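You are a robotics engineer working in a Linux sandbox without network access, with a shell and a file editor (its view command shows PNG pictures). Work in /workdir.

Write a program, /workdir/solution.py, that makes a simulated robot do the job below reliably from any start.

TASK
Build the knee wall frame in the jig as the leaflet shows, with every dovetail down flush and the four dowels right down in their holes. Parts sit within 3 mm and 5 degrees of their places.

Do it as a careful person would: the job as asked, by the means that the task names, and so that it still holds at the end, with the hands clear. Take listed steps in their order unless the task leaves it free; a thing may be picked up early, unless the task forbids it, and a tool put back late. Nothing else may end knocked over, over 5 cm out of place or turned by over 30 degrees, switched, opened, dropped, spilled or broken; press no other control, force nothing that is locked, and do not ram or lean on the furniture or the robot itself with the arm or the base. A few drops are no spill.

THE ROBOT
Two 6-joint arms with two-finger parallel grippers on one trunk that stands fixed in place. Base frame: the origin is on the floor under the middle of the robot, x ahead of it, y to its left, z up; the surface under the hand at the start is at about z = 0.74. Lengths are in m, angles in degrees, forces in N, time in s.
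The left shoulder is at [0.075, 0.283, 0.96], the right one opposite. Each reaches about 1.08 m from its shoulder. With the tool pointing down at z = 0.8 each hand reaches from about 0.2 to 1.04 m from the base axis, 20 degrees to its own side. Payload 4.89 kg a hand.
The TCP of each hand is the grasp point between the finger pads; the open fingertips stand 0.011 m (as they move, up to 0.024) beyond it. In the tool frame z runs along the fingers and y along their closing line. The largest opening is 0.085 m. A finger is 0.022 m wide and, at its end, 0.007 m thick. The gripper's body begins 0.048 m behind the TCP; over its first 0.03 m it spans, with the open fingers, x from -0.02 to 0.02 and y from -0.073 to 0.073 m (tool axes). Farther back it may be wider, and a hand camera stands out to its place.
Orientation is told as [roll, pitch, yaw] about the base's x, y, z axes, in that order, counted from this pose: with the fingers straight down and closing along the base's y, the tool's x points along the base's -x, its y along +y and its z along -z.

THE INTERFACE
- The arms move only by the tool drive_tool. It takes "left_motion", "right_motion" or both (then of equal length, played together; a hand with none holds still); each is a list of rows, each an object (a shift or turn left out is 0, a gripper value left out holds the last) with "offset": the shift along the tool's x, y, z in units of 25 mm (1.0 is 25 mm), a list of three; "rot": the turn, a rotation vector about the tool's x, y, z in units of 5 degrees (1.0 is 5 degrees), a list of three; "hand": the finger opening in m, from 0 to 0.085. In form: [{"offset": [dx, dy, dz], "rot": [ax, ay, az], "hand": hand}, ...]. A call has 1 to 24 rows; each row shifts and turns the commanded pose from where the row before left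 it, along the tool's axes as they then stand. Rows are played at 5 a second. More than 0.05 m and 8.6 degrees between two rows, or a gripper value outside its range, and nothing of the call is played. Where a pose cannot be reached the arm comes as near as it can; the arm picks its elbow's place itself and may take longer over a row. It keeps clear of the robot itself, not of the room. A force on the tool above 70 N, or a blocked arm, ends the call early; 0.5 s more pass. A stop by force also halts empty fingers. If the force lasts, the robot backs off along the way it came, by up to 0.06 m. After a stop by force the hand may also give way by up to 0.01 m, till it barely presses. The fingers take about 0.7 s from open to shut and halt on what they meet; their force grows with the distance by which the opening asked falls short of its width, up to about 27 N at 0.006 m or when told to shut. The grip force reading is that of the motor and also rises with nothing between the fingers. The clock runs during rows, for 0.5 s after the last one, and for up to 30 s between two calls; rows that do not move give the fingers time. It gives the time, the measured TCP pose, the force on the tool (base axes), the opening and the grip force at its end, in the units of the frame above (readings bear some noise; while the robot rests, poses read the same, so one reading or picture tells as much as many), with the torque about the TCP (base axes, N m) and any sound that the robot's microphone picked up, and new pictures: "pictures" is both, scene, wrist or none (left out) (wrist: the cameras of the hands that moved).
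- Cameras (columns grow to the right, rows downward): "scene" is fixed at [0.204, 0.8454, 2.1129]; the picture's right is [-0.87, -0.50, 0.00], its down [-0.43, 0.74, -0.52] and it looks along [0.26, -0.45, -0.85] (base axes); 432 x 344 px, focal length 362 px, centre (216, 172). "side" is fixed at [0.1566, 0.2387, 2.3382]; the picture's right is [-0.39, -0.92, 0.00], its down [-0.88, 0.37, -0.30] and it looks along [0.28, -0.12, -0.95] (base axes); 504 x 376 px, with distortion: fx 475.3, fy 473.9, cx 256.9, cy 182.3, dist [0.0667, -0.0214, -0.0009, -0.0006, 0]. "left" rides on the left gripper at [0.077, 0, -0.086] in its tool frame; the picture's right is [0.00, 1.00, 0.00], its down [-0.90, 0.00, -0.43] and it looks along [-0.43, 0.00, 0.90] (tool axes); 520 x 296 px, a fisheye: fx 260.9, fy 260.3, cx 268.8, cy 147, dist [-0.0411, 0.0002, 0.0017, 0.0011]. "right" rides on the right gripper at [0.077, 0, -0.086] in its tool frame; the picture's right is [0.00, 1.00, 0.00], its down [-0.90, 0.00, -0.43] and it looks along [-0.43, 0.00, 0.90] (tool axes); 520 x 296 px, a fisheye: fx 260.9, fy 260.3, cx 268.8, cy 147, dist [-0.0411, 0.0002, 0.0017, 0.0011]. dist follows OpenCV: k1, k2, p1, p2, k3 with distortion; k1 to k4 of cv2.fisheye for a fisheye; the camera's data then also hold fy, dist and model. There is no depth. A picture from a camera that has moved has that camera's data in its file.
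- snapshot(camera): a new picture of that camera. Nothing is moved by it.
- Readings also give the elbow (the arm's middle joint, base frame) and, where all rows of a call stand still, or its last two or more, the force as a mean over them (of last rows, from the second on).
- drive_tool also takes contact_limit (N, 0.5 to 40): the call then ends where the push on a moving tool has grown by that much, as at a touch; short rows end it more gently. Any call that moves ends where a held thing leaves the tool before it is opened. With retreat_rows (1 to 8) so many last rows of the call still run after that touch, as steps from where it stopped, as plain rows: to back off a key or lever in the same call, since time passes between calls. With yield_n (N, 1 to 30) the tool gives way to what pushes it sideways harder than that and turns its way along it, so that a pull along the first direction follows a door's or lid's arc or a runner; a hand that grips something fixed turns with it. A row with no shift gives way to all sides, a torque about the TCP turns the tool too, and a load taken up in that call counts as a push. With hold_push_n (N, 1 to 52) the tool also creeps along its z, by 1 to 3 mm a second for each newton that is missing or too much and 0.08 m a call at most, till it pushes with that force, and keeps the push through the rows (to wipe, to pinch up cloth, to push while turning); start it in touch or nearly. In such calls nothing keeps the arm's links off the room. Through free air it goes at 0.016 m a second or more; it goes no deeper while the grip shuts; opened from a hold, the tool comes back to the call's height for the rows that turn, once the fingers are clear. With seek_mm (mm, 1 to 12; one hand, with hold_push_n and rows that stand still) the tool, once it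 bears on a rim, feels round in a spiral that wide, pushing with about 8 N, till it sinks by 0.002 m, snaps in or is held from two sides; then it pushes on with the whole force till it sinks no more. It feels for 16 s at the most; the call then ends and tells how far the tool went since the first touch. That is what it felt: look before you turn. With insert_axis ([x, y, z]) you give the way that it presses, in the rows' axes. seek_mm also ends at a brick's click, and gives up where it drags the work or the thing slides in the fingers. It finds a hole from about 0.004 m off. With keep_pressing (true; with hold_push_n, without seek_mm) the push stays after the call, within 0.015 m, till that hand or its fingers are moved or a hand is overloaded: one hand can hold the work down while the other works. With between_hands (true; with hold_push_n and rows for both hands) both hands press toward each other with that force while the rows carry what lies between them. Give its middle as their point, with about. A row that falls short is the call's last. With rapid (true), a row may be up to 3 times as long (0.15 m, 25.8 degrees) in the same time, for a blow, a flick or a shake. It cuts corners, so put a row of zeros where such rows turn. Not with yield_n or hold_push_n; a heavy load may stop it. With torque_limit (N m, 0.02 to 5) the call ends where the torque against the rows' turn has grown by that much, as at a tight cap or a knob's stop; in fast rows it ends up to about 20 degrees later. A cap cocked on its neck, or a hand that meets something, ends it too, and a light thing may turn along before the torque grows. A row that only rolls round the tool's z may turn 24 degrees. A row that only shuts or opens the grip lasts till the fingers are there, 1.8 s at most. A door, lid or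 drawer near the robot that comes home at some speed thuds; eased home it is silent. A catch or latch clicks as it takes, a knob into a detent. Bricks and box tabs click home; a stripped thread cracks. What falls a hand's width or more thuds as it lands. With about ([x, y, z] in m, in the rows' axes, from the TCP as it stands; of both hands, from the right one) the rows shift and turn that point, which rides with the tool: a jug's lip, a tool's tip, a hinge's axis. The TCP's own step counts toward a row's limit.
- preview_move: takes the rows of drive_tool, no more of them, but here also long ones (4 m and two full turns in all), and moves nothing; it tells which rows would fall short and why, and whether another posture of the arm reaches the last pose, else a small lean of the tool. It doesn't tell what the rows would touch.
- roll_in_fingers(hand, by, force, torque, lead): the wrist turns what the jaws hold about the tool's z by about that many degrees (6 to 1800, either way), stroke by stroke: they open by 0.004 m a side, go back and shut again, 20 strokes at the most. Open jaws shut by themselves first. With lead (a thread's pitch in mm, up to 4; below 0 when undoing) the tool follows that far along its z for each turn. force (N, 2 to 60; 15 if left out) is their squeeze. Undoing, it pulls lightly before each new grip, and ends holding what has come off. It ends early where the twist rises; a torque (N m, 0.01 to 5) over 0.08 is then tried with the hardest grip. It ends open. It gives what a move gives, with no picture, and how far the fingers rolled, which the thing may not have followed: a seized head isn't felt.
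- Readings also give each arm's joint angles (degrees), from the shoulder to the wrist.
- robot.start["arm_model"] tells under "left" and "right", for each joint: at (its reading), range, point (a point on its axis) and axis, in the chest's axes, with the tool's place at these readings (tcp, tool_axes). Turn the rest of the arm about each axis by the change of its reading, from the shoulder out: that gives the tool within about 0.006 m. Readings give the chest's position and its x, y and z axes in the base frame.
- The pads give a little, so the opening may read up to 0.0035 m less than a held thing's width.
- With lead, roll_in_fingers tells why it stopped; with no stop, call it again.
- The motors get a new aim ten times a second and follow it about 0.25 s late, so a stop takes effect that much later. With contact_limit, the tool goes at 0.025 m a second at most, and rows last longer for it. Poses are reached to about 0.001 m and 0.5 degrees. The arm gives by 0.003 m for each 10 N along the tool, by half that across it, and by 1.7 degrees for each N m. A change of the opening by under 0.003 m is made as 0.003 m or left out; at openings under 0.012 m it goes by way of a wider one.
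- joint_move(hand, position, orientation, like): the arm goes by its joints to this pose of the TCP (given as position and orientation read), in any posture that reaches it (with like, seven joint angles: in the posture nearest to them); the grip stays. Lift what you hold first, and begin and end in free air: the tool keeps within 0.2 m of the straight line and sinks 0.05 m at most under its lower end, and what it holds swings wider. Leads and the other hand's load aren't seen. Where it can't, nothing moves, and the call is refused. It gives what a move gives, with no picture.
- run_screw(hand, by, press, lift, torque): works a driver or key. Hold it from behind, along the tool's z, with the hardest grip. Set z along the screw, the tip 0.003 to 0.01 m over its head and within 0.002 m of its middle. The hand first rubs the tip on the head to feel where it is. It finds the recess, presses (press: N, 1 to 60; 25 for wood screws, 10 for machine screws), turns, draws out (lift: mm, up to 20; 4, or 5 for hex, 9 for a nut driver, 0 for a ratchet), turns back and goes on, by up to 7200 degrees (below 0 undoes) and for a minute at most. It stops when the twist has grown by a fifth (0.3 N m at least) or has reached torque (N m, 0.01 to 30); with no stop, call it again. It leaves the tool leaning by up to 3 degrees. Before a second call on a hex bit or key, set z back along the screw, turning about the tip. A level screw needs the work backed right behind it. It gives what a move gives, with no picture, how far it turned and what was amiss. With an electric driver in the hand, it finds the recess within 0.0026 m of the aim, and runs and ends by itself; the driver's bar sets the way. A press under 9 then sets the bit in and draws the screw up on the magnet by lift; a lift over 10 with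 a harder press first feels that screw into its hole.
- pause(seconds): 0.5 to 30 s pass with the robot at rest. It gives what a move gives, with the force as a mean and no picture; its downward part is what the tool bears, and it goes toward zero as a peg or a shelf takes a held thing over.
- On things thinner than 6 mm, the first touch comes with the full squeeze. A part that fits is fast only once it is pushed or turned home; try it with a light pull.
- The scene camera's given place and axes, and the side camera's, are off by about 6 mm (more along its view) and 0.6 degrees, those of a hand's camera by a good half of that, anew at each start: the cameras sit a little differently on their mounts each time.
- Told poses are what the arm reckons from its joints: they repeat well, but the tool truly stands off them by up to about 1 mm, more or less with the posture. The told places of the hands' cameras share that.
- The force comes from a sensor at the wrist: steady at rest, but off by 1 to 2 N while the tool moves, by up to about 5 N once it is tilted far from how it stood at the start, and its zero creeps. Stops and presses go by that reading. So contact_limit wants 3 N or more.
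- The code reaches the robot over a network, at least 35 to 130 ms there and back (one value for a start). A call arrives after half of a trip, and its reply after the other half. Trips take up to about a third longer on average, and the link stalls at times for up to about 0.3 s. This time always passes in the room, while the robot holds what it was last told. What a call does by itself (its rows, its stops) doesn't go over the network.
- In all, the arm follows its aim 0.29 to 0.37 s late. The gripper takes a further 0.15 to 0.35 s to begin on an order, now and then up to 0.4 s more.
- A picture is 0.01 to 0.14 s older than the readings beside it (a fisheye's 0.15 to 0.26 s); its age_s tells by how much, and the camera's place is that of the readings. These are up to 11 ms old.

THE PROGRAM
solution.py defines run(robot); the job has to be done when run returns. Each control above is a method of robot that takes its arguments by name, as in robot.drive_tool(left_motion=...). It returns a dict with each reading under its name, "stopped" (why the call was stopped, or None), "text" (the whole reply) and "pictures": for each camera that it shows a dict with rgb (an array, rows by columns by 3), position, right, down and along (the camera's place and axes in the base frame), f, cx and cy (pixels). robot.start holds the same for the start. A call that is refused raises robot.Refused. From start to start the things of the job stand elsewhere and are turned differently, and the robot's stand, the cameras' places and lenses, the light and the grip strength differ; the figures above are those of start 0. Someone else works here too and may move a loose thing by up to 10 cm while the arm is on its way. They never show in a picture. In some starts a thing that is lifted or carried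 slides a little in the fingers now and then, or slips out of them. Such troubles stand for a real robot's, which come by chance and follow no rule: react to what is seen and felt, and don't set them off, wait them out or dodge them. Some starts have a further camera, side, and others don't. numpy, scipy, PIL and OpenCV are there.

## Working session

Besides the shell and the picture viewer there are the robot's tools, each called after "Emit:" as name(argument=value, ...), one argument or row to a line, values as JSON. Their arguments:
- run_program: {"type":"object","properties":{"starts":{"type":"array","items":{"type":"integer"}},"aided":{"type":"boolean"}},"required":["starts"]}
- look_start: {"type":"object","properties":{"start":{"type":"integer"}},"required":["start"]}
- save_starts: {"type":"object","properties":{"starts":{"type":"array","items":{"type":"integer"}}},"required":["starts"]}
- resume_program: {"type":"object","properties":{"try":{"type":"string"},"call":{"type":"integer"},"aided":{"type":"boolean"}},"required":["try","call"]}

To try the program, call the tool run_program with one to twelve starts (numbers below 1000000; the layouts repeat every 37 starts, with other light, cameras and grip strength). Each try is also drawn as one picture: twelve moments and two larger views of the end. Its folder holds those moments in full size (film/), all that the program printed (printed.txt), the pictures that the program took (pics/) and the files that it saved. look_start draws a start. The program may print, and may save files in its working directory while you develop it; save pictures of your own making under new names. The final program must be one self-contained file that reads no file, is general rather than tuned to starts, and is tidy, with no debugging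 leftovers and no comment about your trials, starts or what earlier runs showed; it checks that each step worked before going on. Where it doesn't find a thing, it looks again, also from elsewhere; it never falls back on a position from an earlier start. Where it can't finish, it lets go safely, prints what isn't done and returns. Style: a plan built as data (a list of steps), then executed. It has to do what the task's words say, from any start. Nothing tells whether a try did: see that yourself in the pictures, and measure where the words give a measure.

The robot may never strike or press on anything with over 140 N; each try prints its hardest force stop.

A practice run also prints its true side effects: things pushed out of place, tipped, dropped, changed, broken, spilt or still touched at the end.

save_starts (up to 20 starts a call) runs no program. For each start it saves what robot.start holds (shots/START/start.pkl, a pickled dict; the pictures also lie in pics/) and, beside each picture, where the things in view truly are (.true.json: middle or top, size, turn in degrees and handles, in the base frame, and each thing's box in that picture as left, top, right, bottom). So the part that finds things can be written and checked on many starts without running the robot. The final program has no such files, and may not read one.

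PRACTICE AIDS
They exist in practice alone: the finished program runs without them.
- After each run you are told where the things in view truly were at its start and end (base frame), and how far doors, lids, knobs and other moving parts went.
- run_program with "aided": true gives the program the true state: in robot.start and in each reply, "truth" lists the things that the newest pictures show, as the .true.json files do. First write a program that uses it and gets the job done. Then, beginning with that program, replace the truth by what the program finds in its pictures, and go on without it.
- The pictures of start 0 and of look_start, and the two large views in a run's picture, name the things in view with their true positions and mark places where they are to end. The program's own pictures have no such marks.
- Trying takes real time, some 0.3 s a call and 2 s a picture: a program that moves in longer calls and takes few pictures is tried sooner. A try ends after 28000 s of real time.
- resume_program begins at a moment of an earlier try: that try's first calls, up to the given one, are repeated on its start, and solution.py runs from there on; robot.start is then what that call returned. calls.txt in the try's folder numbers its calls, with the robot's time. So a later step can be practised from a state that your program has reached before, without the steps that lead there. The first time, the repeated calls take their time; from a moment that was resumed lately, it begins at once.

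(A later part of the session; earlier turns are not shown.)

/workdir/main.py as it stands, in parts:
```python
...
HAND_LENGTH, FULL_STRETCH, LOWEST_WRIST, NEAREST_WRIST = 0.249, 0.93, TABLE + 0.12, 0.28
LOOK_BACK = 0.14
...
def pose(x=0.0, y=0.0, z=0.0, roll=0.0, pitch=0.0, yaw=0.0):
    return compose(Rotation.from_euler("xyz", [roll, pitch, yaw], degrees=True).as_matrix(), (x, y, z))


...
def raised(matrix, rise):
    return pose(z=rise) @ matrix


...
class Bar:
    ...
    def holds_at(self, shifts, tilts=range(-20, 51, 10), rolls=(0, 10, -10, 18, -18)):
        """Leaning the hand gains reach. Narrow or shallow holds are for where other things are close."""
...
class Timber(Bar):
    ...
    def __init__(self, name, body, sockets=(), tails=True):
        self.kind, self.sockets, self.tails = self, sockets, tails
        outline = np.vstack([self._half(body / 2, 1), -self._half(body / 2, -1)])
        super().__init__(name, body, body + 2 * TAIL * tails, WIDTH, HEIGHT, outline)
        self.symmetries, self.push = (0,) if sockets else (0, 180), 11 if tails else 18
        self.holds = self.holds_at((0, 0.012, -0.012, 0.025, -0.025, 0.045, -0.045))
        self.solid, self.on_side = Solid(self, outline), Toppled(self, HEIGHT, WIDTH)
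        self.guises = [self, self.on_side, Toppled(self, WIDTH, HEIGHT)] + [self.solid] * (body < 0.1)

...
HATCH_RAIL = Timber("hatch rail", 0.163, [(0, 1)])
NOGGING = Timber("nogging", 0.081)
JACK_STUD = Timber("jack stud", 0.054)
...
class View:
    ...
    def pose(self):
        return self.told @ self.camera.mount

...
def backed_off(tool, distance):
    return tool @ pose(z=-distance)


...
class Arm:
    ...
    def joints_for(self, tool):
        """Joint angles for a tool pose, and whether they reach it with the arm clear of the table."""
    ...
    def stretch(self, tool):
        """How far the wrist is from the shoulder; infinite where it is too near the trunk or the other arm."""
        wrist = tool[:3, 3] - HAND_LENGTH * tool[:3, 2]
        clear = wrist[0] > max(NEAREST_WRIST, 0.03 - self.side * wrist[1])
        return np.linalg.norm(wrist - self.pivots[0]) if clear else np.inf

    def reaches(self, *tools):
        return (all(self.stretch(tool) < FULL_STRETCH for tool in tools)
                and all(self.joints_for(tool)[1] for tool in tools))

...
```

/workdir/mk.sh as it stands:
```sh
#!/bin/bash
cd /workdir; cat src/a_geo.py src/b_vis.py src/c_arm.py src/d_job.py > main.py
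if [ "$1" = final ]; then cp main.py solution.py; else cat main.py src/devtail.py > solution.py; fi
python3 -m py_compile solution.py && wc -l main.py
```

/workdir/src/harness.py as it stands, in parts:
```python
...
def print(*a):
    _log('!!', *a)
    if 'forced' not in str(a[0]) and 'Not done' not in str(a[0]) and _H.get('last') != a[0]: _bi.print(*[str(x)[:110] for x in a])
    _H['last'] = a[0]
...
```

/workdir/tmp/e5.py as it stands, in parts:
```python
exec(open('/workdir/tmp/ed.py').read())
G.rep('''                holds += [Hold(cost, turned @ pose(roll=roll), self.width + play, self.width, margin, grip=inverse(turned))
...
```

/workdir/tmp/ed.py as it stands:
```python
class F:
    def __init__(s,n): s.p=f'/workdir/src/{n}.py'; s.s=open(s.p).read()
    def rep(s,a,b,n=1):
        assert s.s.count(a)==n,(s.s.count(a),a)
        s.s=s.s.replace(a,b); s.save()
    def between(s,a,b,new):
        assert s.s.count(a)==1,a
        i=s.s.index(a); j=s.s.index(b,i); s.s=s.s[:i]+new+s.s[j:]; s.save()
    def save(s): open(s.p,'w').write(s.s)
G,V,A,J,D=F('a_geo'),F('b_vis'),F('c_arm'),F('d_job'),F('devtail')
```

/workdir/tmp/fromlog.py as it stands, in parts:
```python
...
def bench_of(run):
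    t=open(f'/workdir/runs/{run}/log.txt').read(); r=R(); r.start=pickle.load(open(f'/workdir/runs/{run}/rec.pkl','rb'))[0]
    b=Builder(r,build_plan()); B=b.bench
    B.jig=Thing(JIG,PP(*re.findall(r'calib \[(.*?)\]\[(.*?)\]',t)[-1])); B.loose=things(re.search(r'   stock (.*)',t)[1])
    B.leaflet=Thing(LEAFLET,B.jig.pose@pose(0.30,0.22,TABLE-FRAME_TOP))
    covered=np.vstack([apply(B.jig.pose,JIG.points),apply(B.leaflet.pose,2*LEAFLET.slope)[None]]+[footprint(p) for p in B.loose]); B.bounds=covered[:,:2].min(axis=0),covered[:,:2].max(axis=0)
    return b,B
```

```bash
cd /workdir; grep -n "route .*nogg\|route dovet" runs/029_start191/log.txt | cut -c1-210; n=$(grep -n "route .*grasp \[10[89]\|route .*grasp \[110" runs/029_start191/log.txt | head -1 | cut -d: -f1); sed -n ${n},$((n+20))p runs/029_start191/log.txt | cut -c1-200
cd tmp; cat > far2.py <<'E'
import sys,glob,re
exec(open('/workdir/tmp/fromlog.py').read())
b,B=bench_of('029_start191'); a=b.arms[0]
# farthest x at which a nogging is reached, per yaw and roll set
def far(y,yaw,holds):
    for x in np.arange(1.25,0.9,-0.005):
        p=pose(x,y,0.803,yaw=yaw)
        for h in holds:
            g=p@h.tool
            if a.stretch(g)<FULL_STRETCH and a.reaches(g,backed_off(g,LOOK_BACK),raised(g,0.02)): return round(x,3)
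for rolls in [(0,10,-10,18,-18),(0,18,-18,28,-28),(0,18,-18,35,-35)]:
    H=[h for h in NOGGING.holds_at((0,),range(-20,51,10),rolls) if h.margin>0.002]
    print(rolls,[far(-0.28,yaw,H) for yaw in (0,20,45,70,90,110,135,160)])
g=pose(1.088,-0.338,0.803,yaw=78)
for h in sorted(NOGGING.holds,key=lambda h:a.stretch(g@h.tool))[:3]: print(a.joints_for(g@h.tool), a.stretch(g@h.tool))
print(a.limits, a.pivots)
E
timeout 500 python3 far2.py
```

```text
231:   route noggi right cost 160 open 0.043 grip [7.7 0.0 9.2][180.0 -50.0 -0.0] grasp [1087.6 -274.2 803.0][0.0 50.0 -136.1] seat [675.3 -210.3 815.0][-0.0 0.0 90.0]
259:   route noggi left cost 27 open 0.049 grip [-0.0 0.0 -12.0][180.0 0.0 180.0] grasp [760.3 520.4 791.0][-0.0 -0.0 27.4] seat [675.1 111.7 815.0][0.0 -0.0 -90.0]
   route noggi right cost 160 open 0.043 grip [7.7 0.0 9.2][180.0 -50.0 -0.0] grasp [1087.6 -274.2 803.0][0.0 50.0 -136.1] seat [675.3 -210.3 815.0][-0.0 0.0 90.0]
#179 l t385 n18 [348.9 618.3 1102.8] [0.2 -0.2 -0.2] F[0.2 -0.1 0.0] T[0.03 0.04 0.03] g48.8  
#180 r t390 n21 [1010.2 -350.2 889.3] [-0.6 49.8 -136.5] F[-0.4 -1.6 -1.9] T[0.34 -0.20 0.06] g42.9  
#181 pic right 
   fit  nogging moved [0.35 -0.13 0.00 -0.00 -0.00 0.01] sup [1.00 0.99] [1096.5 -265.7 803.0][-0.0 -0.0 43.9] 
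#182 r t393 n6 [1063.5 -298.7 831.3] [0.3 50.1 -136.0] F[-0.3 -1.5 -1.4] T[0.30 -0.18 0.06] g42.9  
#183 r t394 n2 [1063.4 -298.9 832.4] [0.3 50.1 -136.0] F[-0.4 -1.2 -1.8] T[0.31 -0.21 0.02] g42.9  
#184 r t395 n2 [1063.7 -297.1 831.6] [-0.3 49.6 -136.1] F[-0.1 -1.4 -1.6] T[0.32 -0.16 0.06] g42.9  
#185 r t398 n10 [1086.8 -273.7 803.4] [0.2 50.1 -136.1] F[0.3 -1.4 -1.4] T[0.30 -0.13 0.09] g42.9 {'contact_limit': 8} 
#186 r t400 n2 [1086.8 -273.9 803.4] [0.2 50.1 -136.1] F[0.2 -1.7 -1.2] T[0.32 -0.15 0.09] g38.1  
#187 pic right [('dovet', [1.095, -0.266, 0.772], 44.0, 0)]
   held Solid moved [-1.2 -0.7 -0.5 0.0 -2.0 0.3] sup [0.94 0.94] [1095.6 -266.5 802.5][-0.1 -2.0 43.9] tool [6.7 0.7 9.4][-179.7 -48.1 -0.4]
   fit held nogging moved [0.48 -0.00 0.00 0.00 -0.00 0.03] sup [0.96 0.86] [1095.9 -266.2 803.0][0.0 -0.0 44.0] tool [7.4 0.7 9.4][-179.5 -50.1 -0.5]
#188 r t402 n5 [1087.0 -273.5 833.2] [0.2 50.1 -136.1] F[0.3 -1.6 -2.8] T[0.36 -0.15 0.10] g38.1  
#189 r t404 n5 [1086.8 -274.6 900.3] [0.2 50.0 -136.2] F[0.0 -1.8 -3.0] T[0.40 -0.20 0.10] g38.1  
#190 r t408 n15 [676.0 -222.8 901.1] [0.0 50.1 -89.7] F[0.4 -0.2 -1.5] T[0.14 0.00 -0.04] g38.1  
#191 pic right [('end s', [0.674, -0.271, 0.784], -180.0, 0), ('dovet', [0.676, -0.212, 0.869], 90.0, 0)]
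   held Solid moved [-0.3 -0.1 -0.1 -0.0 -0.2 -0.1] sup [0.96 0.99] [676.7 -211.6 899.9][-0.0 -2.2 90.5] tool [6.4 0.8 9.2][-179.8 -47.9 -0.2]
#192 r t410 n2 [674.9 -221.8 887.6] [0.0 50.1 -90.2] F[0.3 -0.6 -1.2] T[0.14 -0.01 -0.04] g38.1  
#193 r t416 n24 [675.0 -221.7 818.8] [0.0 50.0 -89.8] F[-1.3 -2.8 0.6] T[0.10 -0.05 -0.16] g38.1 {'contact_limit': 11} 
#194 r t417 n3 [674.8 -221.7 815.1] [0.0 50.1 -89.8] F[-2.4 -2.8 7.0] T[0.14 0.08 -0.03] g38.1 {'contact_limit': 11} 
(0, 10, -10, 18, -18) [np.float64(1.045), np.float64(1.11), np.float64(1.11), np.float64(1.085), np.float64(1.045), np.float64(1.045), np.float64(1.085), np.float64(1.11)]
(0, 18, -18, 28, -28) [np.float64(1.045), np.float64(1.11), np.float64(1.11), np.float64(1.1), np.float64(1.075), np.float64(1.075), np.float64(1.105), np.float64(1.11)]
(0, 18, -18, 35, -35) [np.float64(1.065), np.float64(1.11), np.float64(1.11), np.float64(1.11), np.float64(1.09), np.float64(1.09), np.float64(1.11), np.float64(1.11)]
(array([-13.04322131,  98.0076047 ,   3.        , 115.84017911,
        42.83735504, 109.03066002]), False) 0.9185229855011674
(array([-11.27984038,  97.72314373,   3.        , 109.84771398,
        52.66441879, 105.68330432]), False) 0.9226600091980213
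(array([ -9.1365389 ,  80.50864045,  18.2545327 , 119.83419443,
        62.68233424, 102.72181944]), False) 0.929109414278127
[[-166.  166.]
 [ -91.  108.]
 [  18.  160.]
 [ -62.  269.]
 [-166.  166.]
 [-171.  171.]] [[ 0.06   -0.4199  0.9601]
 [ 0.087  -0.2846  0.9601]
 [ 0.1593 -0.4326  1.3732]
 [ 0.538  -0.5081  1.3056]
 [ 0.5628 -0.3836  1.3056]
 [ 0.661  -0.4032  1.2057]]
```

```bash
cd /workdir; cat > tmp/e6.py <<'E'
exec(open('/workdir/tmp/ed.py').read())
G.rep("""        self.holds = self.holds_at((0, 0.012, -0.012, 0.025, -0.025, 0.045, -0.045))
""","""        self.holds = self.holds_at((0, 0.012, -0.012, 0.025, -0.025, 0.045, -0.045))
        self.holds += [replace(hold, opening=0.074) for hold in self.holds_at((0,), rolls=(34, -34))]
""")
E
python3 tmp/e6.py; diff old/src_v8/a_geo.py src/a_geo.py; ./mk.sh; cd tmp; (timeout 450 python3 shifted.py 0 > lay0.txt 2>&1 & timeout 450 python3 shifted.py 1 > lay1.txt 2>&1; wait); cat lay0.txt lay1.txt | grep -c " ok"; cat lay0.txt lay1.txt | grep -v " ok" | cut -c1-220 | head -50
cd /workdir; cat > src/steep.py <<'E'

# ---- dev: force the steep holds
for _s in (NOGGING, JACK_STUD, HATCH_RAIL):
    for _h in _s.holds:
        if _h.opening == 0.074: _h.cost -= 400
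_bp = build_plan
def build_plan(): return _bp()[:12]
E
cat main.py src/devtail.py src/steep.py > solution.py; python3 -m py_compile solution.py
```

```text
253a254
>         self.holds += [replace(hold, opening=0.074) for hold in self.holds_at((0,), rolls=(34, -34))]
2036 main.py
181
6 (0.675, 0.15) [('nogging', (0, 0.16), [1.1, -0.07], np.float64(1.09), None)]
6 (0.675, 0.05) [('nogging', (0, 0.16), [1.1, -0.17], np.float64(1.07), 'move_aside')]
14 (0.675, 0.15) [('nogging', (0, 0.16), [1.08, -0.11], np.float64(1.06), None)]
36 (0.675, 0.15) [('nogging', (0, 0.16), [1.06, -0.04], np.float64(1.07), None)]
```

Emit:
run_program(
  starts=[228,236,244,258],
  aided=true,
)

```text
start 228: the program ran to its end; ended at 1609 s after 735 calls; force stops 0; side effects: none; picture: runs/030_start228/film.png
truly, at the start (base frame, m): wall plate middle [0.697, 0.254, 0.772], turned -180.0 degrees; wall plate middle [0.677, -0.352, 0.772], turned 1.0 degrees; end stud middle [0.63, 0.42, 0.772], turned 0.0 degrees; end stud middle [0.598, -0.425, 0.772], turned -3.0 degrees; jamb stud middle [0.694, 0.34, 0.772], turned -8.0 degrees; jamb stud middle [0.631, -0.508, 0.772], turned 2.0 degrees; hatch rail middle [0.542, 0.483, 0.772], turned -176.0 degrees; hatch rail middle [0.695, -0.627, 0.772], turned 4.0 degrees; dovetailed nogging middle [0.76, 0.519, 0.771], turned 27.0 degrees; dovetailed nogging middle [1.096, -0.267, 0.771], turned 44.0 degrees; jack stud middle [0.893, 0.543, 0.771], turned -79.0 degrees; jack stud middle [0.508, -0.594, 0.771], turned 19.0 degrees; locating dowel middle [0.945, -0.113, 0.777], turned -90.0 degrees; locating dowel middle [0.945, -0.158, 0.777], turned -90.0 degrees; locating dowel middle [0.945, -0.203, 0.777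], turned -90.0 degrees; locating dowel middle [0.945, -0.248, 0.777], turned -90.0 degrees
truly, at the end (base frame, m): wall plate middle [0.494, -0.05, 0.784], turned -90.0 degrees; wall plate middle [0.857, -0.05, 0.784], turned 90.0 degrees; end stud middle [0.676, 0.171, 0.784], turned 0.0 degrees; end stud middle [0.675, -0.272, 0.784], turned 180.0 degrees; jamb stud middle [0.675, 0.051, 0.784], turned 0.0 degrees; jamb stud middle [0.675, -0.151, 0.784], turned -180.0 degrees; hatch rail middle [0.542, 0.483, 0.772], turned -176.0 degrees; hatch rail middle [0.695, -0.627, 0.772], turned 4.0 degrees; dovetailed nogging middle [0.761, 0.445, 0.771], turned 8.0 degrees; dovetailed nogging middle [0.675, -0.212, 0.783], turned 90.0 degrees; jack stud middle [0.893, 0.543, 0.771], turned -79.0 degrees; jack stud middle [0.508, -0.594, 0.771], turned 19.0 degrees; locating dowel middle [0.945, -0.113, 0.777], turned -90.0 degrees; locating dowel middle [0.945, -0.158, 0.777], turned -90.0 degrees; locating dowel middle [0.945, -0.203, 0.777], turned -90.0 degrees; locating dowel middle [0.945, -0.248, 0.777], turned -90.0 degrees
Setback: the left arm was stopped: stopped in row 10 (left hand): the held thing left the tool; the commanded pose is now the measured one.
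Setback: the right arm was stopped: stopped in row 5 (right hand): the held thing left the tool; the commanded pose is now the measured one.
Setback: the nogging is not in the fingers.
Setback: the nogging is not in the fingers.
Setback: the nogging is not in the fingers.
Setback: the nogging is not in the fingers.
Setback: the nogging is not in the fingers.
Setback: the nogging is not in the fingers.
Setback: the nogging is not in the fingers.
Setback: the nogging is not in the fingers.
Setback: the nogging is not in the fingers.
Setback: the nogging is not in the fingers.
Setback: the nogging is not in the fingers.
Not done: nogging at (+0.000, +0.161) in the jig.
Not done: hatch rail at (+0.088, +0.000) in the jig.
Not done: hatch rail at (-0.088, +0.000) in the jig.
Not done: jack stud at (+0.135, +0.000) in the jig.
Not done: jack stud at (-0.135, +0.000) in the jig.

start 236: the program ran to its end; ended at 1008 s after 471 calls; force stops 0; side effects: none; picture: runs/030_start236/film.png
truly, at the start (base frame, m): wall plate middle [0.656, 0.407, 0.772], turned -2.0 degrees; wall plate middle [0.631, -0.192, 0.772], turned -1.0 degrees; end stud middle [0.592, 0.575, 0.772], turned 1.0 degrees; end stud middle [0.573, -0.273, 0.772], turned -6.0 degrees; jamb stud middle [0.625, 0.492, 0.772], turned -3.0 degrees; jamb stud middle [0.688, -0.362, 0.772], turned 3.0 degrees; hatch rail middle [0.5, 0.643, 0.772], turned 0.0 degrees; hatch rail middle [0.783, -0.467, 0.772], turned 155.0 degrees; dovetailed nogging middle [0.588, 0.715, 0.771], turned -15.0 degrees; dovetailed nogging middle [1.028, -0.164, 0.771], turned 131.0 degrees; jack stud middle [0.768, 0.673, 0.771], turned -109.0 degrees; jack stud middle [0.5, -0.499, 0.771],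 turned 138.0 degrees; locating dowel middle [0.895, 0.037, 0.777], turned -90.0 degrees; locating dowel middle [0.895, -0.008, 0.777], turned -90.0 degrees; locating dowel middle [0.895, -0.053, 0.777], turned -90.0 degrees; locating dowel middle [0.895, -0.098, 0.777], turned -90.0 degrees
truly, at the end (base frame, m): wall plate middle [0.806, 0.1, 0.784], turned 90.0 degrees; wall plate middle [0.444, 0.101, 0.784], turned -90.0 degrees; end stud middle [0.624, 0.321, 0.784], turned 0.0 degrees; end stud middle [0.625, -0.121, 0.784], turned 180.0 degrees; jamb stud middle [0.624, 0.201, 0.784], turned 0.0 degrees; jamb stud middle [0.626, -0.001, 0.784], turned 180.0 degrees; hatch rail middle [0.5, 0.643, 0.772], turned 0.0 degrees; hatch rail middle [0.868, -0.49, 0.772], turned 157.0 degrees; dovetailed nogging middle [0.588, 0.715, 0.771], turned -15.0 degrees; dovetailed nogging middle [0.667, -0.393, 0.759], turned -21.0 degrees; jack stud middle [0.768, 0.673, 0.771], turned -109.0 degrees; jack stud middle [0.5, -0.499, 0.771], turned 138.0 degrees; locating dowel middle [0.895, 0.037, 0.777], turned -90.0 degrees; locating dowel middle [0.895, -0.008, 0.777], turned -90.0 degrees; locating dowel middle [0.895, -0.053, 0.777], turned -90.0 degrees; locating dowel middle [0.895, -0.098, 0.777], turned -90.0 degrees
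Setback: the nogging is not in the fingers.
Setback: the nogging is not in the fingers.
Setback: the nogging is not in the fingers.
Setback: the nogging is not in the fingers.
Setback: the nogging is not in the fingers.
Setback: the nogging is not in the fingers.
Setback: the nogging is not in the fingers.
Setback: the nogging is not in the fingers.
Setback: the nogging is not in the fingers.
Setback: the nogging is not in the fingers.
Not done: nogging at (+0.000, -0.161) in the jig.
Not done: nogging at (+0.000, +0.161) in the jig.
Not done: hatch rail at (+0.088, +0.000) in the jig.
Not done: hatch rail at (-0.088, +0.000) in the jig.
Not done: jack stud at (+0.135, +0.000) in the jig.
Not done: jack stud at (-0.135, +0.000) in the jig.

start 244: the program ran to its end; ended at 2357 s after 1024 calls; force stops 0; side effects: knee nog2 on the floor; picture: runs/030_start244/film.png
truly, at the start (base frame, m): wall plate middle [0.565, 0.319, 0.772], turned 176.0 degrees; wall plate middle [0.614, -0.301, 0.772], turned 3.0 degrees; end stud middle [0.498, 0.475, 0.772], turned -1.0 degrees; end stud middle [0.497, -0.376, 0.772], turned 3.0 degrees; jamb stud middle [0.555, 0.401, 0.772], turned -1.0 degrees; jamb stud middle [0.553, -0.473, 0.772], turned 6.0 degrees; hatch rail middle [0.419, 0.575, 0.772], turned 161.0 degrees; hatch rail middle [0.59, -0.585, 0.772], turned -178.0 degrees; dovetailed nogging middle [0.784, 0.483, 0.771], turned -78.0 degrees; dovetailed nogging middle [0.987, -0.388, 0.771], turned -102.0 degrees; jack stud middle [0.635, 0.577, 0.771], turned 17.0 degrees; jack stud middle [0.397, -0.615, 0.771], turned -146.0 degrees; locating dowel middle [0.845, -0.063, 0.777], turned -90.0 degrees; locating dowel middle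 [0.845, -0.108, 0.777], turned -90.0 degrees; locating dowel middle [0.845, -0.153, 0.777], turned -90.0 degrees; locating dowel middle [0.845, -0.198, 0.777], turned -90.0 degrees
truly, at the end (base frame, m): wall plate middle [0.394, -0.001, 0.784], turned -90.0 degrees; wall plate middle [0.756, -0.001, 0.784], turned 90.0 degrees; end stud middle [0.575, 0.22, 0.784], turned 0.0 degrees; end stud middle [0.574, -0.222, 0.784], turned 180.0 degrees; jamb stud middle [0.574, 0.1, 0.784], turned 0.0 degrees; jamb stud middle [0.576, -0.102, 0.784], turned -180.0 degrees; hatch rail middle [0.419, 0.575, 0.772], turned 161.0 degrees; hatch rail middle [0.59, -0.585, 0.772], turned -178.0 degrees; dovetailed nogging middle [0.831, 0.493, 0.771], turned -74.0 degrees; dovetailed nogging middle [1.084, -0.367, 0.031], turned -152.0 degrees; jack stud middle [0.635, 0.577, 0.771], turned 17.0 degrees; jack stud middle [0.397, -0.615, 0.771], turned -146.0 degrees; locating dowel middle [0.845, -0.063, 0.777], turned -90.0 degrees; locating dowel middle [0.845, -0.108, 0.777], turned -90.0 degrees; locating dowel middle [0.845, -0.153, 0.777], turned -90.0 degrees; locating dowel middle [0.845, -0.198, 0.777], turned -90.0 degrees
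Setback: the left arm was stopped: stopped in row 8 (left hand): the held thing left the tool; the commanded pose is now the measured one.
Setback: the left arm was stopped: stopped in row 5 (left hand): the held thing left the tool; the commanded pose is now the measured one.
Setback: the nogging is not in the fingers.
Setback: the nogging is not in the fingers.
Setback: the nogging is not in the fingers.
Setback: the nogging is not in the fingers.
Setback: the nogging is not in the fingers.
Setback: the nogging is not in the fingers.
Setback: the nogging is no longer where it was.
Setback: the nogging is no longer where it was.
Setback: the nogging is not in the fingers.
Setback: the nogging is not in the fingers.
Not done: nogging at (+0.000, -0.161) in the jig.
Not done: nogging at (+0.000, +0.161) in the jig.
Not done: hatch rail at (+0.088, +0.000) in the jig.
Not done: hatch rail at (-0.088, +0.000) in the jig.
Not done: jack stud at (+0.135, +0.000) in the jig.
Not done: jack stud at (-0.135, +0.000) in the jig.

start 258: the program ran to its end; ended at 2045 s after 914 calls; force stops 0; side effects: none; picture: runs/030_start258/film.png
truly, at the start (base frame, m): wall plate middle [0.56, 0.452, 0.772], turned 177.0 degrees; wall plate middle [0.643, -0.176, 0.772], turned 0.0 degrees; end stud middle [0.52, 0.614, 0.772], turned 1.0 degrees; end stud middle [0.548, -0.248, 0.772], turned -2.0 degrees; jamb stud middle [0.498, 0.541, 0.772], turned -5.0 degrees; jamb stud middle [0.51, -0.308, 0.772], turned 0.0 degrees; hatch rail middle [0.461, 0.724, 0.772], turned -31.0 degrees; hatch rail middle [0.672, -0.438, 0.772], turned 27.0 degrees; dovetailed nogging middle [0.697, 0.762, 0.771], turned -147.0 degrees; dovetailed nogging middle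 [0.959, -0.039, 0.771], turned 153.0 degrees; jack stud middle [0.761, 0.648, 0.771], turned 139.0 degrees; jack stud middle [0.474, -0.42, 0.771], turned 142.0 degrees; locating dowel middle [0.845, 0.087, 0.777], turned -90.0 degrees; locating dowel middle [0.845, 0.042, 0.777], turned -90.0 degrees; locating dowel middle [0.845, -0.003, 0.777], turned -90.0 degrees; locating dowel middle [0.845, -0.048, 0.777], turned -90.0 degrees
truly, at the end (base frame, m): wall plate middle [0.756, 0.15, 0.784], turned 90.0 degrees; wall plate middle [0.394, 0.149, 0.784], turned -90.0 degrees; end stud middle [0.575, 0.371, 0.784], turned 0.0 degrees; end stud middle [0.575, -0.071, 0.784], turned -180.0 degrees; jamb stud middle [0.575, 0.251, 0.784], turned 0.0 degrees; jamb stud middle [0.575, 0.049, 0.784], turned -180.0 degrees; hatch rail middle [0.461, 0.724, 0.772], turned -31.0 degrees; hatch rail middle [0.672, -0.438, 0.772], turned 27.0 degrees; dovetailed nogging middle [0.697, 0.762, 0.771], turned -147.0 degrees; dovetailed nogging middle [0.814, -0.313, 0.759], turned 9.0 degrees; jack stud middle [0.761, 0.648, 0.771], turned 139.0 degrees; jack stud middle [0.474, -0.42, 0.771], turned 142.0 degrees; locating dowel middle [0.845, 0.087, 0.777], turned -90.0 degrees; locating dowel middle [0.845, 0.042, 0.777], turned -90.0 degrees; locating dowel middle [0.845, -0.003, 0.777], turned -90.0 degrees; locating dowel middle [0.845, -0.048, 0.777], turned -90.0 degrees
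Setback: the right arm was stopped: stopped in row 11 (right hand): the held thing left the tool; the commanded pose is now the measured one.
Setback: the left arm was stopped: stopped in row 8 (left hand): the held thing left the tool; the commanded pose is now the measured one.
Setback: the nogging is not in the fingers.
Setback: the nogging is not in the fingers.
Setback: the nogging is not in the fingers.
Setback: the nogging is not in the fingers.
Setback: the nogging is not in the fingers.
Setback: the nogging is not in the fingers.
Setback: the nogging is not in the fingers.
Setback: the nogging is not in the fingers.
Setback: the nogging is not in the fingers.
Setback: the nogging is not in the fingers.
Not done: nogging at (+0.000, -0.161) in the jig.
Not done: nogging at (+0.000, +0.161) in the jig.
Not done: hatch rail at (+0.088, +0.000) in the jig.
Not done: hatch rail at (-0.088, +0.000) in the jig.
Not done: jack stud at (+0.135, +0.000) in the jig.
Not done: jack stud at (-0.135, +0.000) in the jig.
```

```bash
cd /workdir; f=runs/030_start236/log.txt; n=$(grep -n "^== nogging" $f | head -1 | cut -d: -f1); sed -n ${n},$((n+14))p $f | cut -c1-190; cat > tmp/rolls.py <<'E'
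import glob,re,numpy as np
from scipy.spatial.transform import Rotation as Ro
from collections import Counter
C=Counter(); ex=[]
for f in sorted(glob.glob('runs/0[123]*/log.txt')):
    L=open(f).read().split('\n')
    for i,l in enumerate(L):
        m=re.match(r'   route (.{5})(/\w+)? .* open ([\d.]+) grip \[.*?\]\[(.*?)\] grasp \[(.*?)\]\[(.*?)\]',l)
        if not m or m.group(1)=='dowel': continue
        e=np.array(m.group(6).split(),float); R=Ro.from_euler('xyz',e,degrees=True).as_matrix()
        side=np.degrees(np.arcsin(abs(R[2,1])))
        if side<4 or m.group(2): continue
        nxt=[]
        for k in L[i+1:i+14]:
            if k.startswith(('   route','==')): break
            nxt.append(k)
        g=[float(x) for k in nxt for x in re.findall(r' g([\d.]+)',k)]
        bad=[k[3:60] for k in nxt if k.startswith('!!')]
        C[(round(side),m.group(3),'FAIL' if bad else 'ok')]+=1
        if m.group(3)!='0.074': ex.append((f.split('/')[1],m.group(1),round(side),g[-4:],bad))
for k in sorted(C): print(k,C[k])
for e in ex[-25:]: print(e)
E
python3 tmp/rolls.py
```

```text
== nogging at (+0.000, -0.161) in the jig
   route noggi right cost -333 open 0.074 grip [-0.0 0.0 -12.0][180.0 0.0 -0.0] grasp [1027.9 -164.6 791.0][34.0 -0.0 -49.4] seat [625.2 -61.3 815.0][-0.0 0.0 -90.0]
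#170 l t367 n15 [350.0 619.6 1100.2] [0.2 0.0 -0.2] F[0.6 -0.5 -0.1] T[0.05 0.11 -0.01] g48.8  
#171 r t372 n21 [968.2 -215.0 905.2] [33.8 0.1 -49.3] F[0.8 0.1 0.1] T[0.01 0.05 0.03] g74.8  
#172 pic right 
   fit  nogging moved [0.06 -0.50 0.00 0.00 0.00 -0.06] sup [1.00 0.99] [1028.2 -164.3 803.0][-0.0 0.0 130.5] 
#173 r t375 n6 [1009.1 -180.6 828.0] [33.9 0.1 -49.4] F[0.7 0.5 0.8] T[-0.07 0.07 0.03] g74.8  
#174 r t378 n10 [1029.3 -163.9 790.9] [33.9 0.1 -49.4] F[0.8 0.2 0.5] T[-0.03 0.07 0.04] g74.8 {'contact_limit': 8} 
#175 r t380 n2 [1029.1 -164.7 798.0] [34.2 -0.3 -49.4] F[-1.2 -0.2 10.6] T[-0.08 0.21 0.01] g48.8  
!! Setback: the nogging is not in the fingers.
#176 r t381 n2 [1029.2 -164.8 798.0] [34.2 -0.3 -49.4] F[-0.8 -0.4 10.4] T[-0.06 0.21 0.05] g48.8  
#177 r t383 n2 [1029.2 -164.5 797.7] [34.1 -0.2 -49.4] F[0.7 0.3 0.3] T[-0.02 0.06 0.04] g74.8  
== nogging at (+0.000, -0.161) in the jig
   SITE [1029.2 -164.8 798.0]
#178 r t385 n6 [1007.2 -182.6 923.1] [34.1 -0.2 -49.4] F[0.3 0.2 0.4] T[-0.02 -0.02 0.01] g74.8  
(9, '0.049', 'ok') 1
(10, '0.049', 'ok') 3
(12, '0.049', 'FAIL') 1
(17, '0.049', 'ok') 5
(18, '0.049', 'FAIL') 1
(25, '0.074', 'FAIL') 1
(27, '0.074', 'FAIL') 1
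(32, '0.074', 'FAIL') 1
(33, '0.043', 'ok') 1
(33, '0.074', 'FAIL') 20
(34, '0.074', 'FAIL') 17
(44, '0.074', 'FAIL') 1
('010_start14', 'noggi', 17, [38.1, 38.1, 38.1, 38.1], [])
('012_start15', 'jack ', 10, [49.6, 38.1, 38.1, 38.1], [])
('016_start13', 'jack ', 18, [49.0, 49.0], ['Setback: the jack stud is no longer where it was.', 'GAVE UP', 'Not done: jack stud at (+0.135, +0.000) in the jig.', 'Not done: jack stud at (-0.135, +0.000) in the jig.', 'Not done: dowel at (-0.189, -0.161) in the jig.', 'Not done: dowel at (+0.189, -0.161) in the jig.', 'Not done: dowel at (+0.189, +0.161) in the jig.', 'Not done: dowel at (-0.189, +0.161) in the jig.'])
('016_start14', 'noggi', 17, [38.1, 38.1, 38.1, 38.1], [])
('018_start14', 'noggi', 17, [49.7, 38.1, 38.1, 38.1], [])
('022_start125', 'noggi', 17, [38.1, 38.1, 38.1, 38.1], [])
('022_start126', 'jack ', 10, [38.0, 38.0, 38.0, 38.0], [])
('022_start129', 'wall ', 33, [43.5, 43.5, 84.8, 84.8], [])
('023_start138', 'jamb ', 9, [38.1, 38.1, 38.1, 38.1], [])
('023_start140', 'hatch', 12, [38.0, 0.0, 0.0, 48.8], ['Setback: the left arm was stopped: stopped in row 5 (left'])
('026_start162', 'noggi', 17, [37.9, 37.9, 37.9, 37.9], [])
('026_start163', 'jack ', 10, [49.3, 38.1, 38.1, 38.1], [])
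```

```bash
cd /workdir; cp old/src_v8/a_geo.py src/a_geo.py; rm src/steep.py; ./mk.sh final; cmp solution.py old/solution_v8_verified.py && cmp solution.py runs/028_start1000/solution.py && echo identical to the verified file
```

```text
2035 main.py
identical to the verified file
```

Emit:
run_program(
  starts=[1012,1013,1014,1015],
  aided=false,
)

```text
start 1012: the program ran to its end; ended at 1563 s after 685 calls; force stops 0; side effects: none; picture: runs/031_start1012/film.png
truly, at the start (base frame, m): wall plate middle [0.65, 0.323, 0.772], turned -179.0 degrees; wall plate middle [0.685, -0.335, 0.772], turned 2.0 degrees; end stud middle [0.668, 0.475, 0.772], turned -172.0 degrees; end stud middle [0.58, -0.397, 0.772], turned 0.0 degrees; jamb stud middle [0.58, 0.397, 0.772], turned 0.0 degrees; jamb stud middle [0.615, -0.624, 0.772], turned 5.0 degrees; hatch rail middle [0.516, 0.624, 0.772], turned -180.0 degrees; hatch rail middle [0.743, -0.525, 0.772], turned 12.0 degrees; dovetailed nogging middle [0.685, 0.574, 0.771], turned -8.0 degrees; dovetailed nogging middle [0.905, -0.449, 0.771], turned 4.0 degrees; jack stud middle [0.932, 0.569, 0.771], turned 49.0 degrees; jack stud middle [0.522, -0.508, 0.771], turned -155.0 degrees; locating dowel middle [0.895, -0.063, 0.777], turned -90.0 degrees; locating dowel middle [0.895, -0.108, 0.777], turned -90.0 degrees; locating dowel middle [0.895, -0.153, 0.777], turned -90.0 degrees; locating dowel middle [0.895, -0.198, 0.777], turned -90.0 degrees
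truly, at the end (base frame, m): wall plate middle [0.444, 0.0, 0.784], turned -90.0 degrees; wall plate middle [0.806, 0.001, 0.784], turned 90.0 degrees; end stud middle [0.625, -0.22, 0.784], turned -180.0 degrees; end stud middle [0.625, 0.222, 0.784], turned 0.0 degrees; jamb stud middle [0.625, 0.101, 0.784], turned 0.0 degrees; jamb stud middle [0.626, -0.101, 0.784], turned -180.0 degrees; hatch rail middle [0.537, 0.0, 0.784], turned -90.0 degrees; hatch rail middle [0.713, 0.0, 0.784], turned 90.0 degrees; dovetailed nogging middle [0.625, 0.161, 0.783], turned -90.0 degrees; dovetailed nogging middle [0.625, -0.16, 0.783], turned -90.0 degrees; jack stud middle [0.76, 0.0, 0.783], turned 0.0 degrees; jack stud middle [0.491, 0.0, 0.783], turned 180.0 degrees; locating dowel middle [0.814, 0.162, 0.807], turned -90.0 degrees; locating dowel middle [0.436, 0.161, 0.807], turned -71.0 degrees; locating dowel middle [0.814, -0.16, 0.807], turned -90.0 degrees; locating dowel middle [0.436, -0.161, 0.807], turned -90.0 degrees
Setback: the left arm was stopped: stopped in row 12 (left hand): the held thing left the tool; the commanded pose is now the measured one.
Setback: the right arm was stopped: stopped in row 22 (right hand): the held thing left the tool; the commanded pose is now the measured one.
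Setback: the right arm was stopped: stopped in row 14 (right hand): the arm was blocked (forearm on something outside); the commanded pose is now the measured one.
Setback: the right arm was stopped: stopped in row 9 (right hand): the held thing left the tool; the commanded pose is now the measured one.
The frame is built and dowelled.

start 1013: the program ran to its end; ended at 1333 s after 644 calls; force stops 0; side effects: knee dowel1 on the floor; picture: runs/031_start1013/film.png
truly, at the start (base frame, m): wall plate middle [0.656, 0.407, 0.772], turned -2.0 degrees; wall plate middle [0.631, -0.192, 0.772], turned -1.0 degrees; end stud middle [0.592, 0.575, 0.772], turned 1.0 degrees; end stud middle [0.573, -0.273, 0.772], turned -6.0 degrees; jamb stud middle [0.625, 0.492, 0.772], turned -3.0 degrees; jamb stud middle [0.688, -0.362, 0.772], turned 3.0 degrees; hatch rail middle [0.5, 0.643, 0.772], turned 0.0 degrees; hatch rail middle [0.783, -0.467, 0.772], turned 155.0 degrees; dovetailed nogging middle [0.588, 0.715, 0.771], turned -15.0 degrees; dovetailed nogging middle [1.028, -0.164, 0.771], turned 131.0 degrees; jack stud middle [0.768, 0.673, 0.771], turned -109.0 degrees; jack stud middle [0.5, -0.499, 0.771], turned 138.0 degrees; locating dowel middle [0.895, 0.037, 0.777], turned -90.0 degrees; locating dowel middle [0.895, -0.008, 0.777], turned -90.0 degrees; locating dowel middle [0.895, -0.053, 0.777], turned -90.0 degrees; locating dowel middle [0.895, -0.098, 0.777], turned -90.0 degrees
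truly, at the end (base frame, m): wall plate middle [0.806, 0.1, 0.784], turned 90.0 degrees; wall plate middle [0.444, 0.101, 0.784], turned -90.0 degrees; end stud middle [0.625, 0.321, 0.784], turned 0.0 degrees; end stud middle [0.626, -0.121, 0.784], turned 180.0 degrees; jamb stud middle [0.625, 0.201, 0.784], turned 0.0 degrees; jamb stud middle [0.625, -0.001, 0.784], turned 180.0 degrees; hatch rail middle [0.537, 0.101, 0.784], turned -90.0 degrees; hatch rail middle [0.713, 0.1, 0.784], turned 90.0 degrees; dovetailed nogging middle [0.625, 0.261, 0.783], turned 90.0 degrees; dovetailed nogging middle [0.626, -0.06, 0.783], turned -90.0 degrees; jack stud middle [0.759, 0.1, 0.783], turned -180.0 degrees; jack stud middle [0.491, 0.101, 0.783], turned -180.0 degrees; locating dowel middle [0.535, 1.253, 0.006], turned 162.0 degrees; locating dowel middle [0.815, 0.261, 0.807], turned -70.0 degrees; locating dowel middle [0.814, -0.061, 0.807], turned -108.0 degrees; locating dowel middle [0.436, -0.06, 0.807], turned -90.0 degrees
Setback: the left arm was stopped: stopped in row 9 (left hand): the held thing left the tool; the commanded pose is now the measured one.
Setback: the left arm was stopped: stopped in row 21 (left hand): the held thing left the tool; the commanded pose is now the measured one.
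Setback: no dowel is to be seen.
Setback: no dowel is to be seen.
Setback: no dowel is to be seen.
Not done: dowel at (-0.189, +0.161) in the jig.

start 1014: the program ran to its end; ended at 957 s after 434 calls; force stops 0; side effects: none; picture: runs/031_start1014/film.png
truly, at the start (base frame, m): wall plate middle [0.663, 0.304, 0.772], turned -179.0 degrees; wall plate middle [0.67, -0.328, 0.772], turned -1.0 degrees; end stud middle [0.608, 0.476, 0.772], turned 4.0 degrees; end stud middle [0.629, -0.395, 0.772], turned 1.0 degrees; jamb stud middle [0.615, 0.372, 0.772], turned -3.0 degrees; jamb stud middle [0.682, -0.472, 0.772], turned 4.0 degrees; hatch rail middle [0.553, 0.583, 0.772], turned 167.0 degrees; hatch rail middle [0.587, -0.622, 0.772], turned -178.0 degrees; dovetailed nogging middle [0.868, 0.596, 0.771], turned 171.0 degrees; dovetailed nogging middle [0.96, -0.445, 0.771], turned -145.0 degrees; jack stud middle [0.969, 0.482, 0.771], turned 85.0 degrees; jack stud middle [0.535, -0.55, 0.771], turned 18.0 degrees; locating dowel middle [0.945, -0.063, 0.777], turned -90.0 degrees; locating dowel middle [0.945, -0.108, 0.777], turned -90.0 degrees; locating dowel middle [0.945, -0.153, 0.777], turned -90.0 degrees; locating dowel middle [0.945, -0.198, 0.777], turned -90.0 degrees
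truly, at the end (base frame, m): wall plate middle [0.494, -0.001, 0.784], turned -90.0 degrees; wall plate middle [0.856, -0.001, 0.784], turned 90.0 degrees; end stud middle [0.675, 0.221, 0.784], turned 0.0 degrees; end stud middle [0.674, -0.222, 0.784], turned -180.0 degrees; jamb stud middle [0.675, 0.101, 0.784], turned 0.0 degrees; jamb stud middle [0.675, -0.102, 0.784], turned 180.0 degrees; hatch rail middle [0.763, 0.0, 0.784], turned 90.0 degrees; hatch rail middle [0.587, -0.001, 0.784], turned -90.0 degrees; dovetailed nogging middle [0.675, 0.161, 0.783], turned 90.0 degrees; dovetailed nogging middle [0.675, -0.161, 0.783], turned 90.0 degrees; jack stud middle [0.809, -0.001, 0.783], turned 0.0 degrees; jack stud middle [0.54, -0.001, 0.783], turned 0.0 degrees; locating dowel middle [0.863, 0.161, 0.807], turned -150.0 degrees; locating dowel middle [0.486, 0.161, 0.807], turned -90.0 degrees; locating dowel middle [0.864, -0.162, 0.807], turned -90.0 degrees; locating dowel middle [0.486, -0.161, 0.807], turned -90.0 degrees
Setback: the right arm was stopped: stopped in row 14 (right hand): the held thing left the tool; the commanded pose is now the measured one.
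The frame is built and dowelled.

start 1015: the program ran to its end; ended at 854 s after 381 calls; force stops 0; side effects: none; picture: runs/031_start1015/film.png
truly, at the start (base frame, m): wall plate middle [0.539, 0.338, 0.772], turned -179.0 degrees; wall plate middle [0.549, -0.32, 0.772], turned -3.0 degrees; end stud middle [0.469, 0.476, 0.772], turned -2.0 degrees; end stud middle [0.47, -0.394, 0.772], turned -2.0 degrees; jamb stud middle [0.475, 0.394, 0.772], turned 0.0 degrees; jamb stud middle [0.443, -0.459, 0.772], turned -2.0 degrees; hatch rail middle [0.41, 0.578, 0.772], turned -156.0 degrees; hatch rail middle [0.644, -0.605, 0.772], turned -6.0 degrees; dovetailed nogging middle [0.694, 0.585, 0.771], turned 49.0 degrees; dovetailed nogging middle [0.936, -0.32, 0.771], turned 68.0 degrees; jack stud middle [0.731, 0.449, 0.771], turned -156.0 degrees; jack stud middle [0.368, -0.548, 0.771], turned -14.0 degrees; locating dowel middle [0.795, -0.063, 0.777], turned -90.0 degrees; locating dowel middle [0.795, -0.108, 0.777], turned -90.0 degrees; locating dowel middle [0.795, -0.153, 0.777], turned -90.0 degrees; locating dowel middle [0.795, -0.198, 0.777], turned -90.0 degrees
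truly, at the end (base frame, m): wall plate middle [0.344, 0.0, 0.784], turned -90.0 degrees; wall plate middle [0.706, -0.001, 0.784], turned 90.0 degrees; end stud middle [0.525, 0.221, 0.784], turned 0.0 degrees; end stud middle [0.525, -0.221, 0.784], turned 180.0 degrees; jamb stud middle [0.525, 0.101, 0.784], turned 0.0 degrees; jamb stud middle [0.525, -0.101, 0.784], turned 180.0 degrees; hatch rail middle [0.437, 0.0, 0.784], turned -90.0 degrees; hatch rail middle [0.613, 0.0, 0.784], turned 90.0 degrees; dovetailed nogging middle [0.525, 0.161, 0.783], turned 90.0 degrees; dovetailed nogging middle [0.525, -0.161, 0.783], turned 90.0 degrees; jack stud middle [0.66, 0.0, 0.783], turned 180.0 degrees; jack stud middle [0.391, 0.0, 0.783], turned 0.0 degrees; locating dowel middle [0.336, 0.161, 0.807], turned -90.0 degrees; locating dowel middle [0.714, 0.16, 0.807], turned -114.0 degrees; locating dowel middle [0.715, -0.161, 0.807], turned -90.0 degrees; locating dowel middle [0.336, -0.161, 0.807], turned -90.0 degrees
Setback: the right arm was stopped: stopped in row 12 (right hand): the held thing left the tool; the commanded pose is now the measured one.
The frame is built and dowelled.
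```

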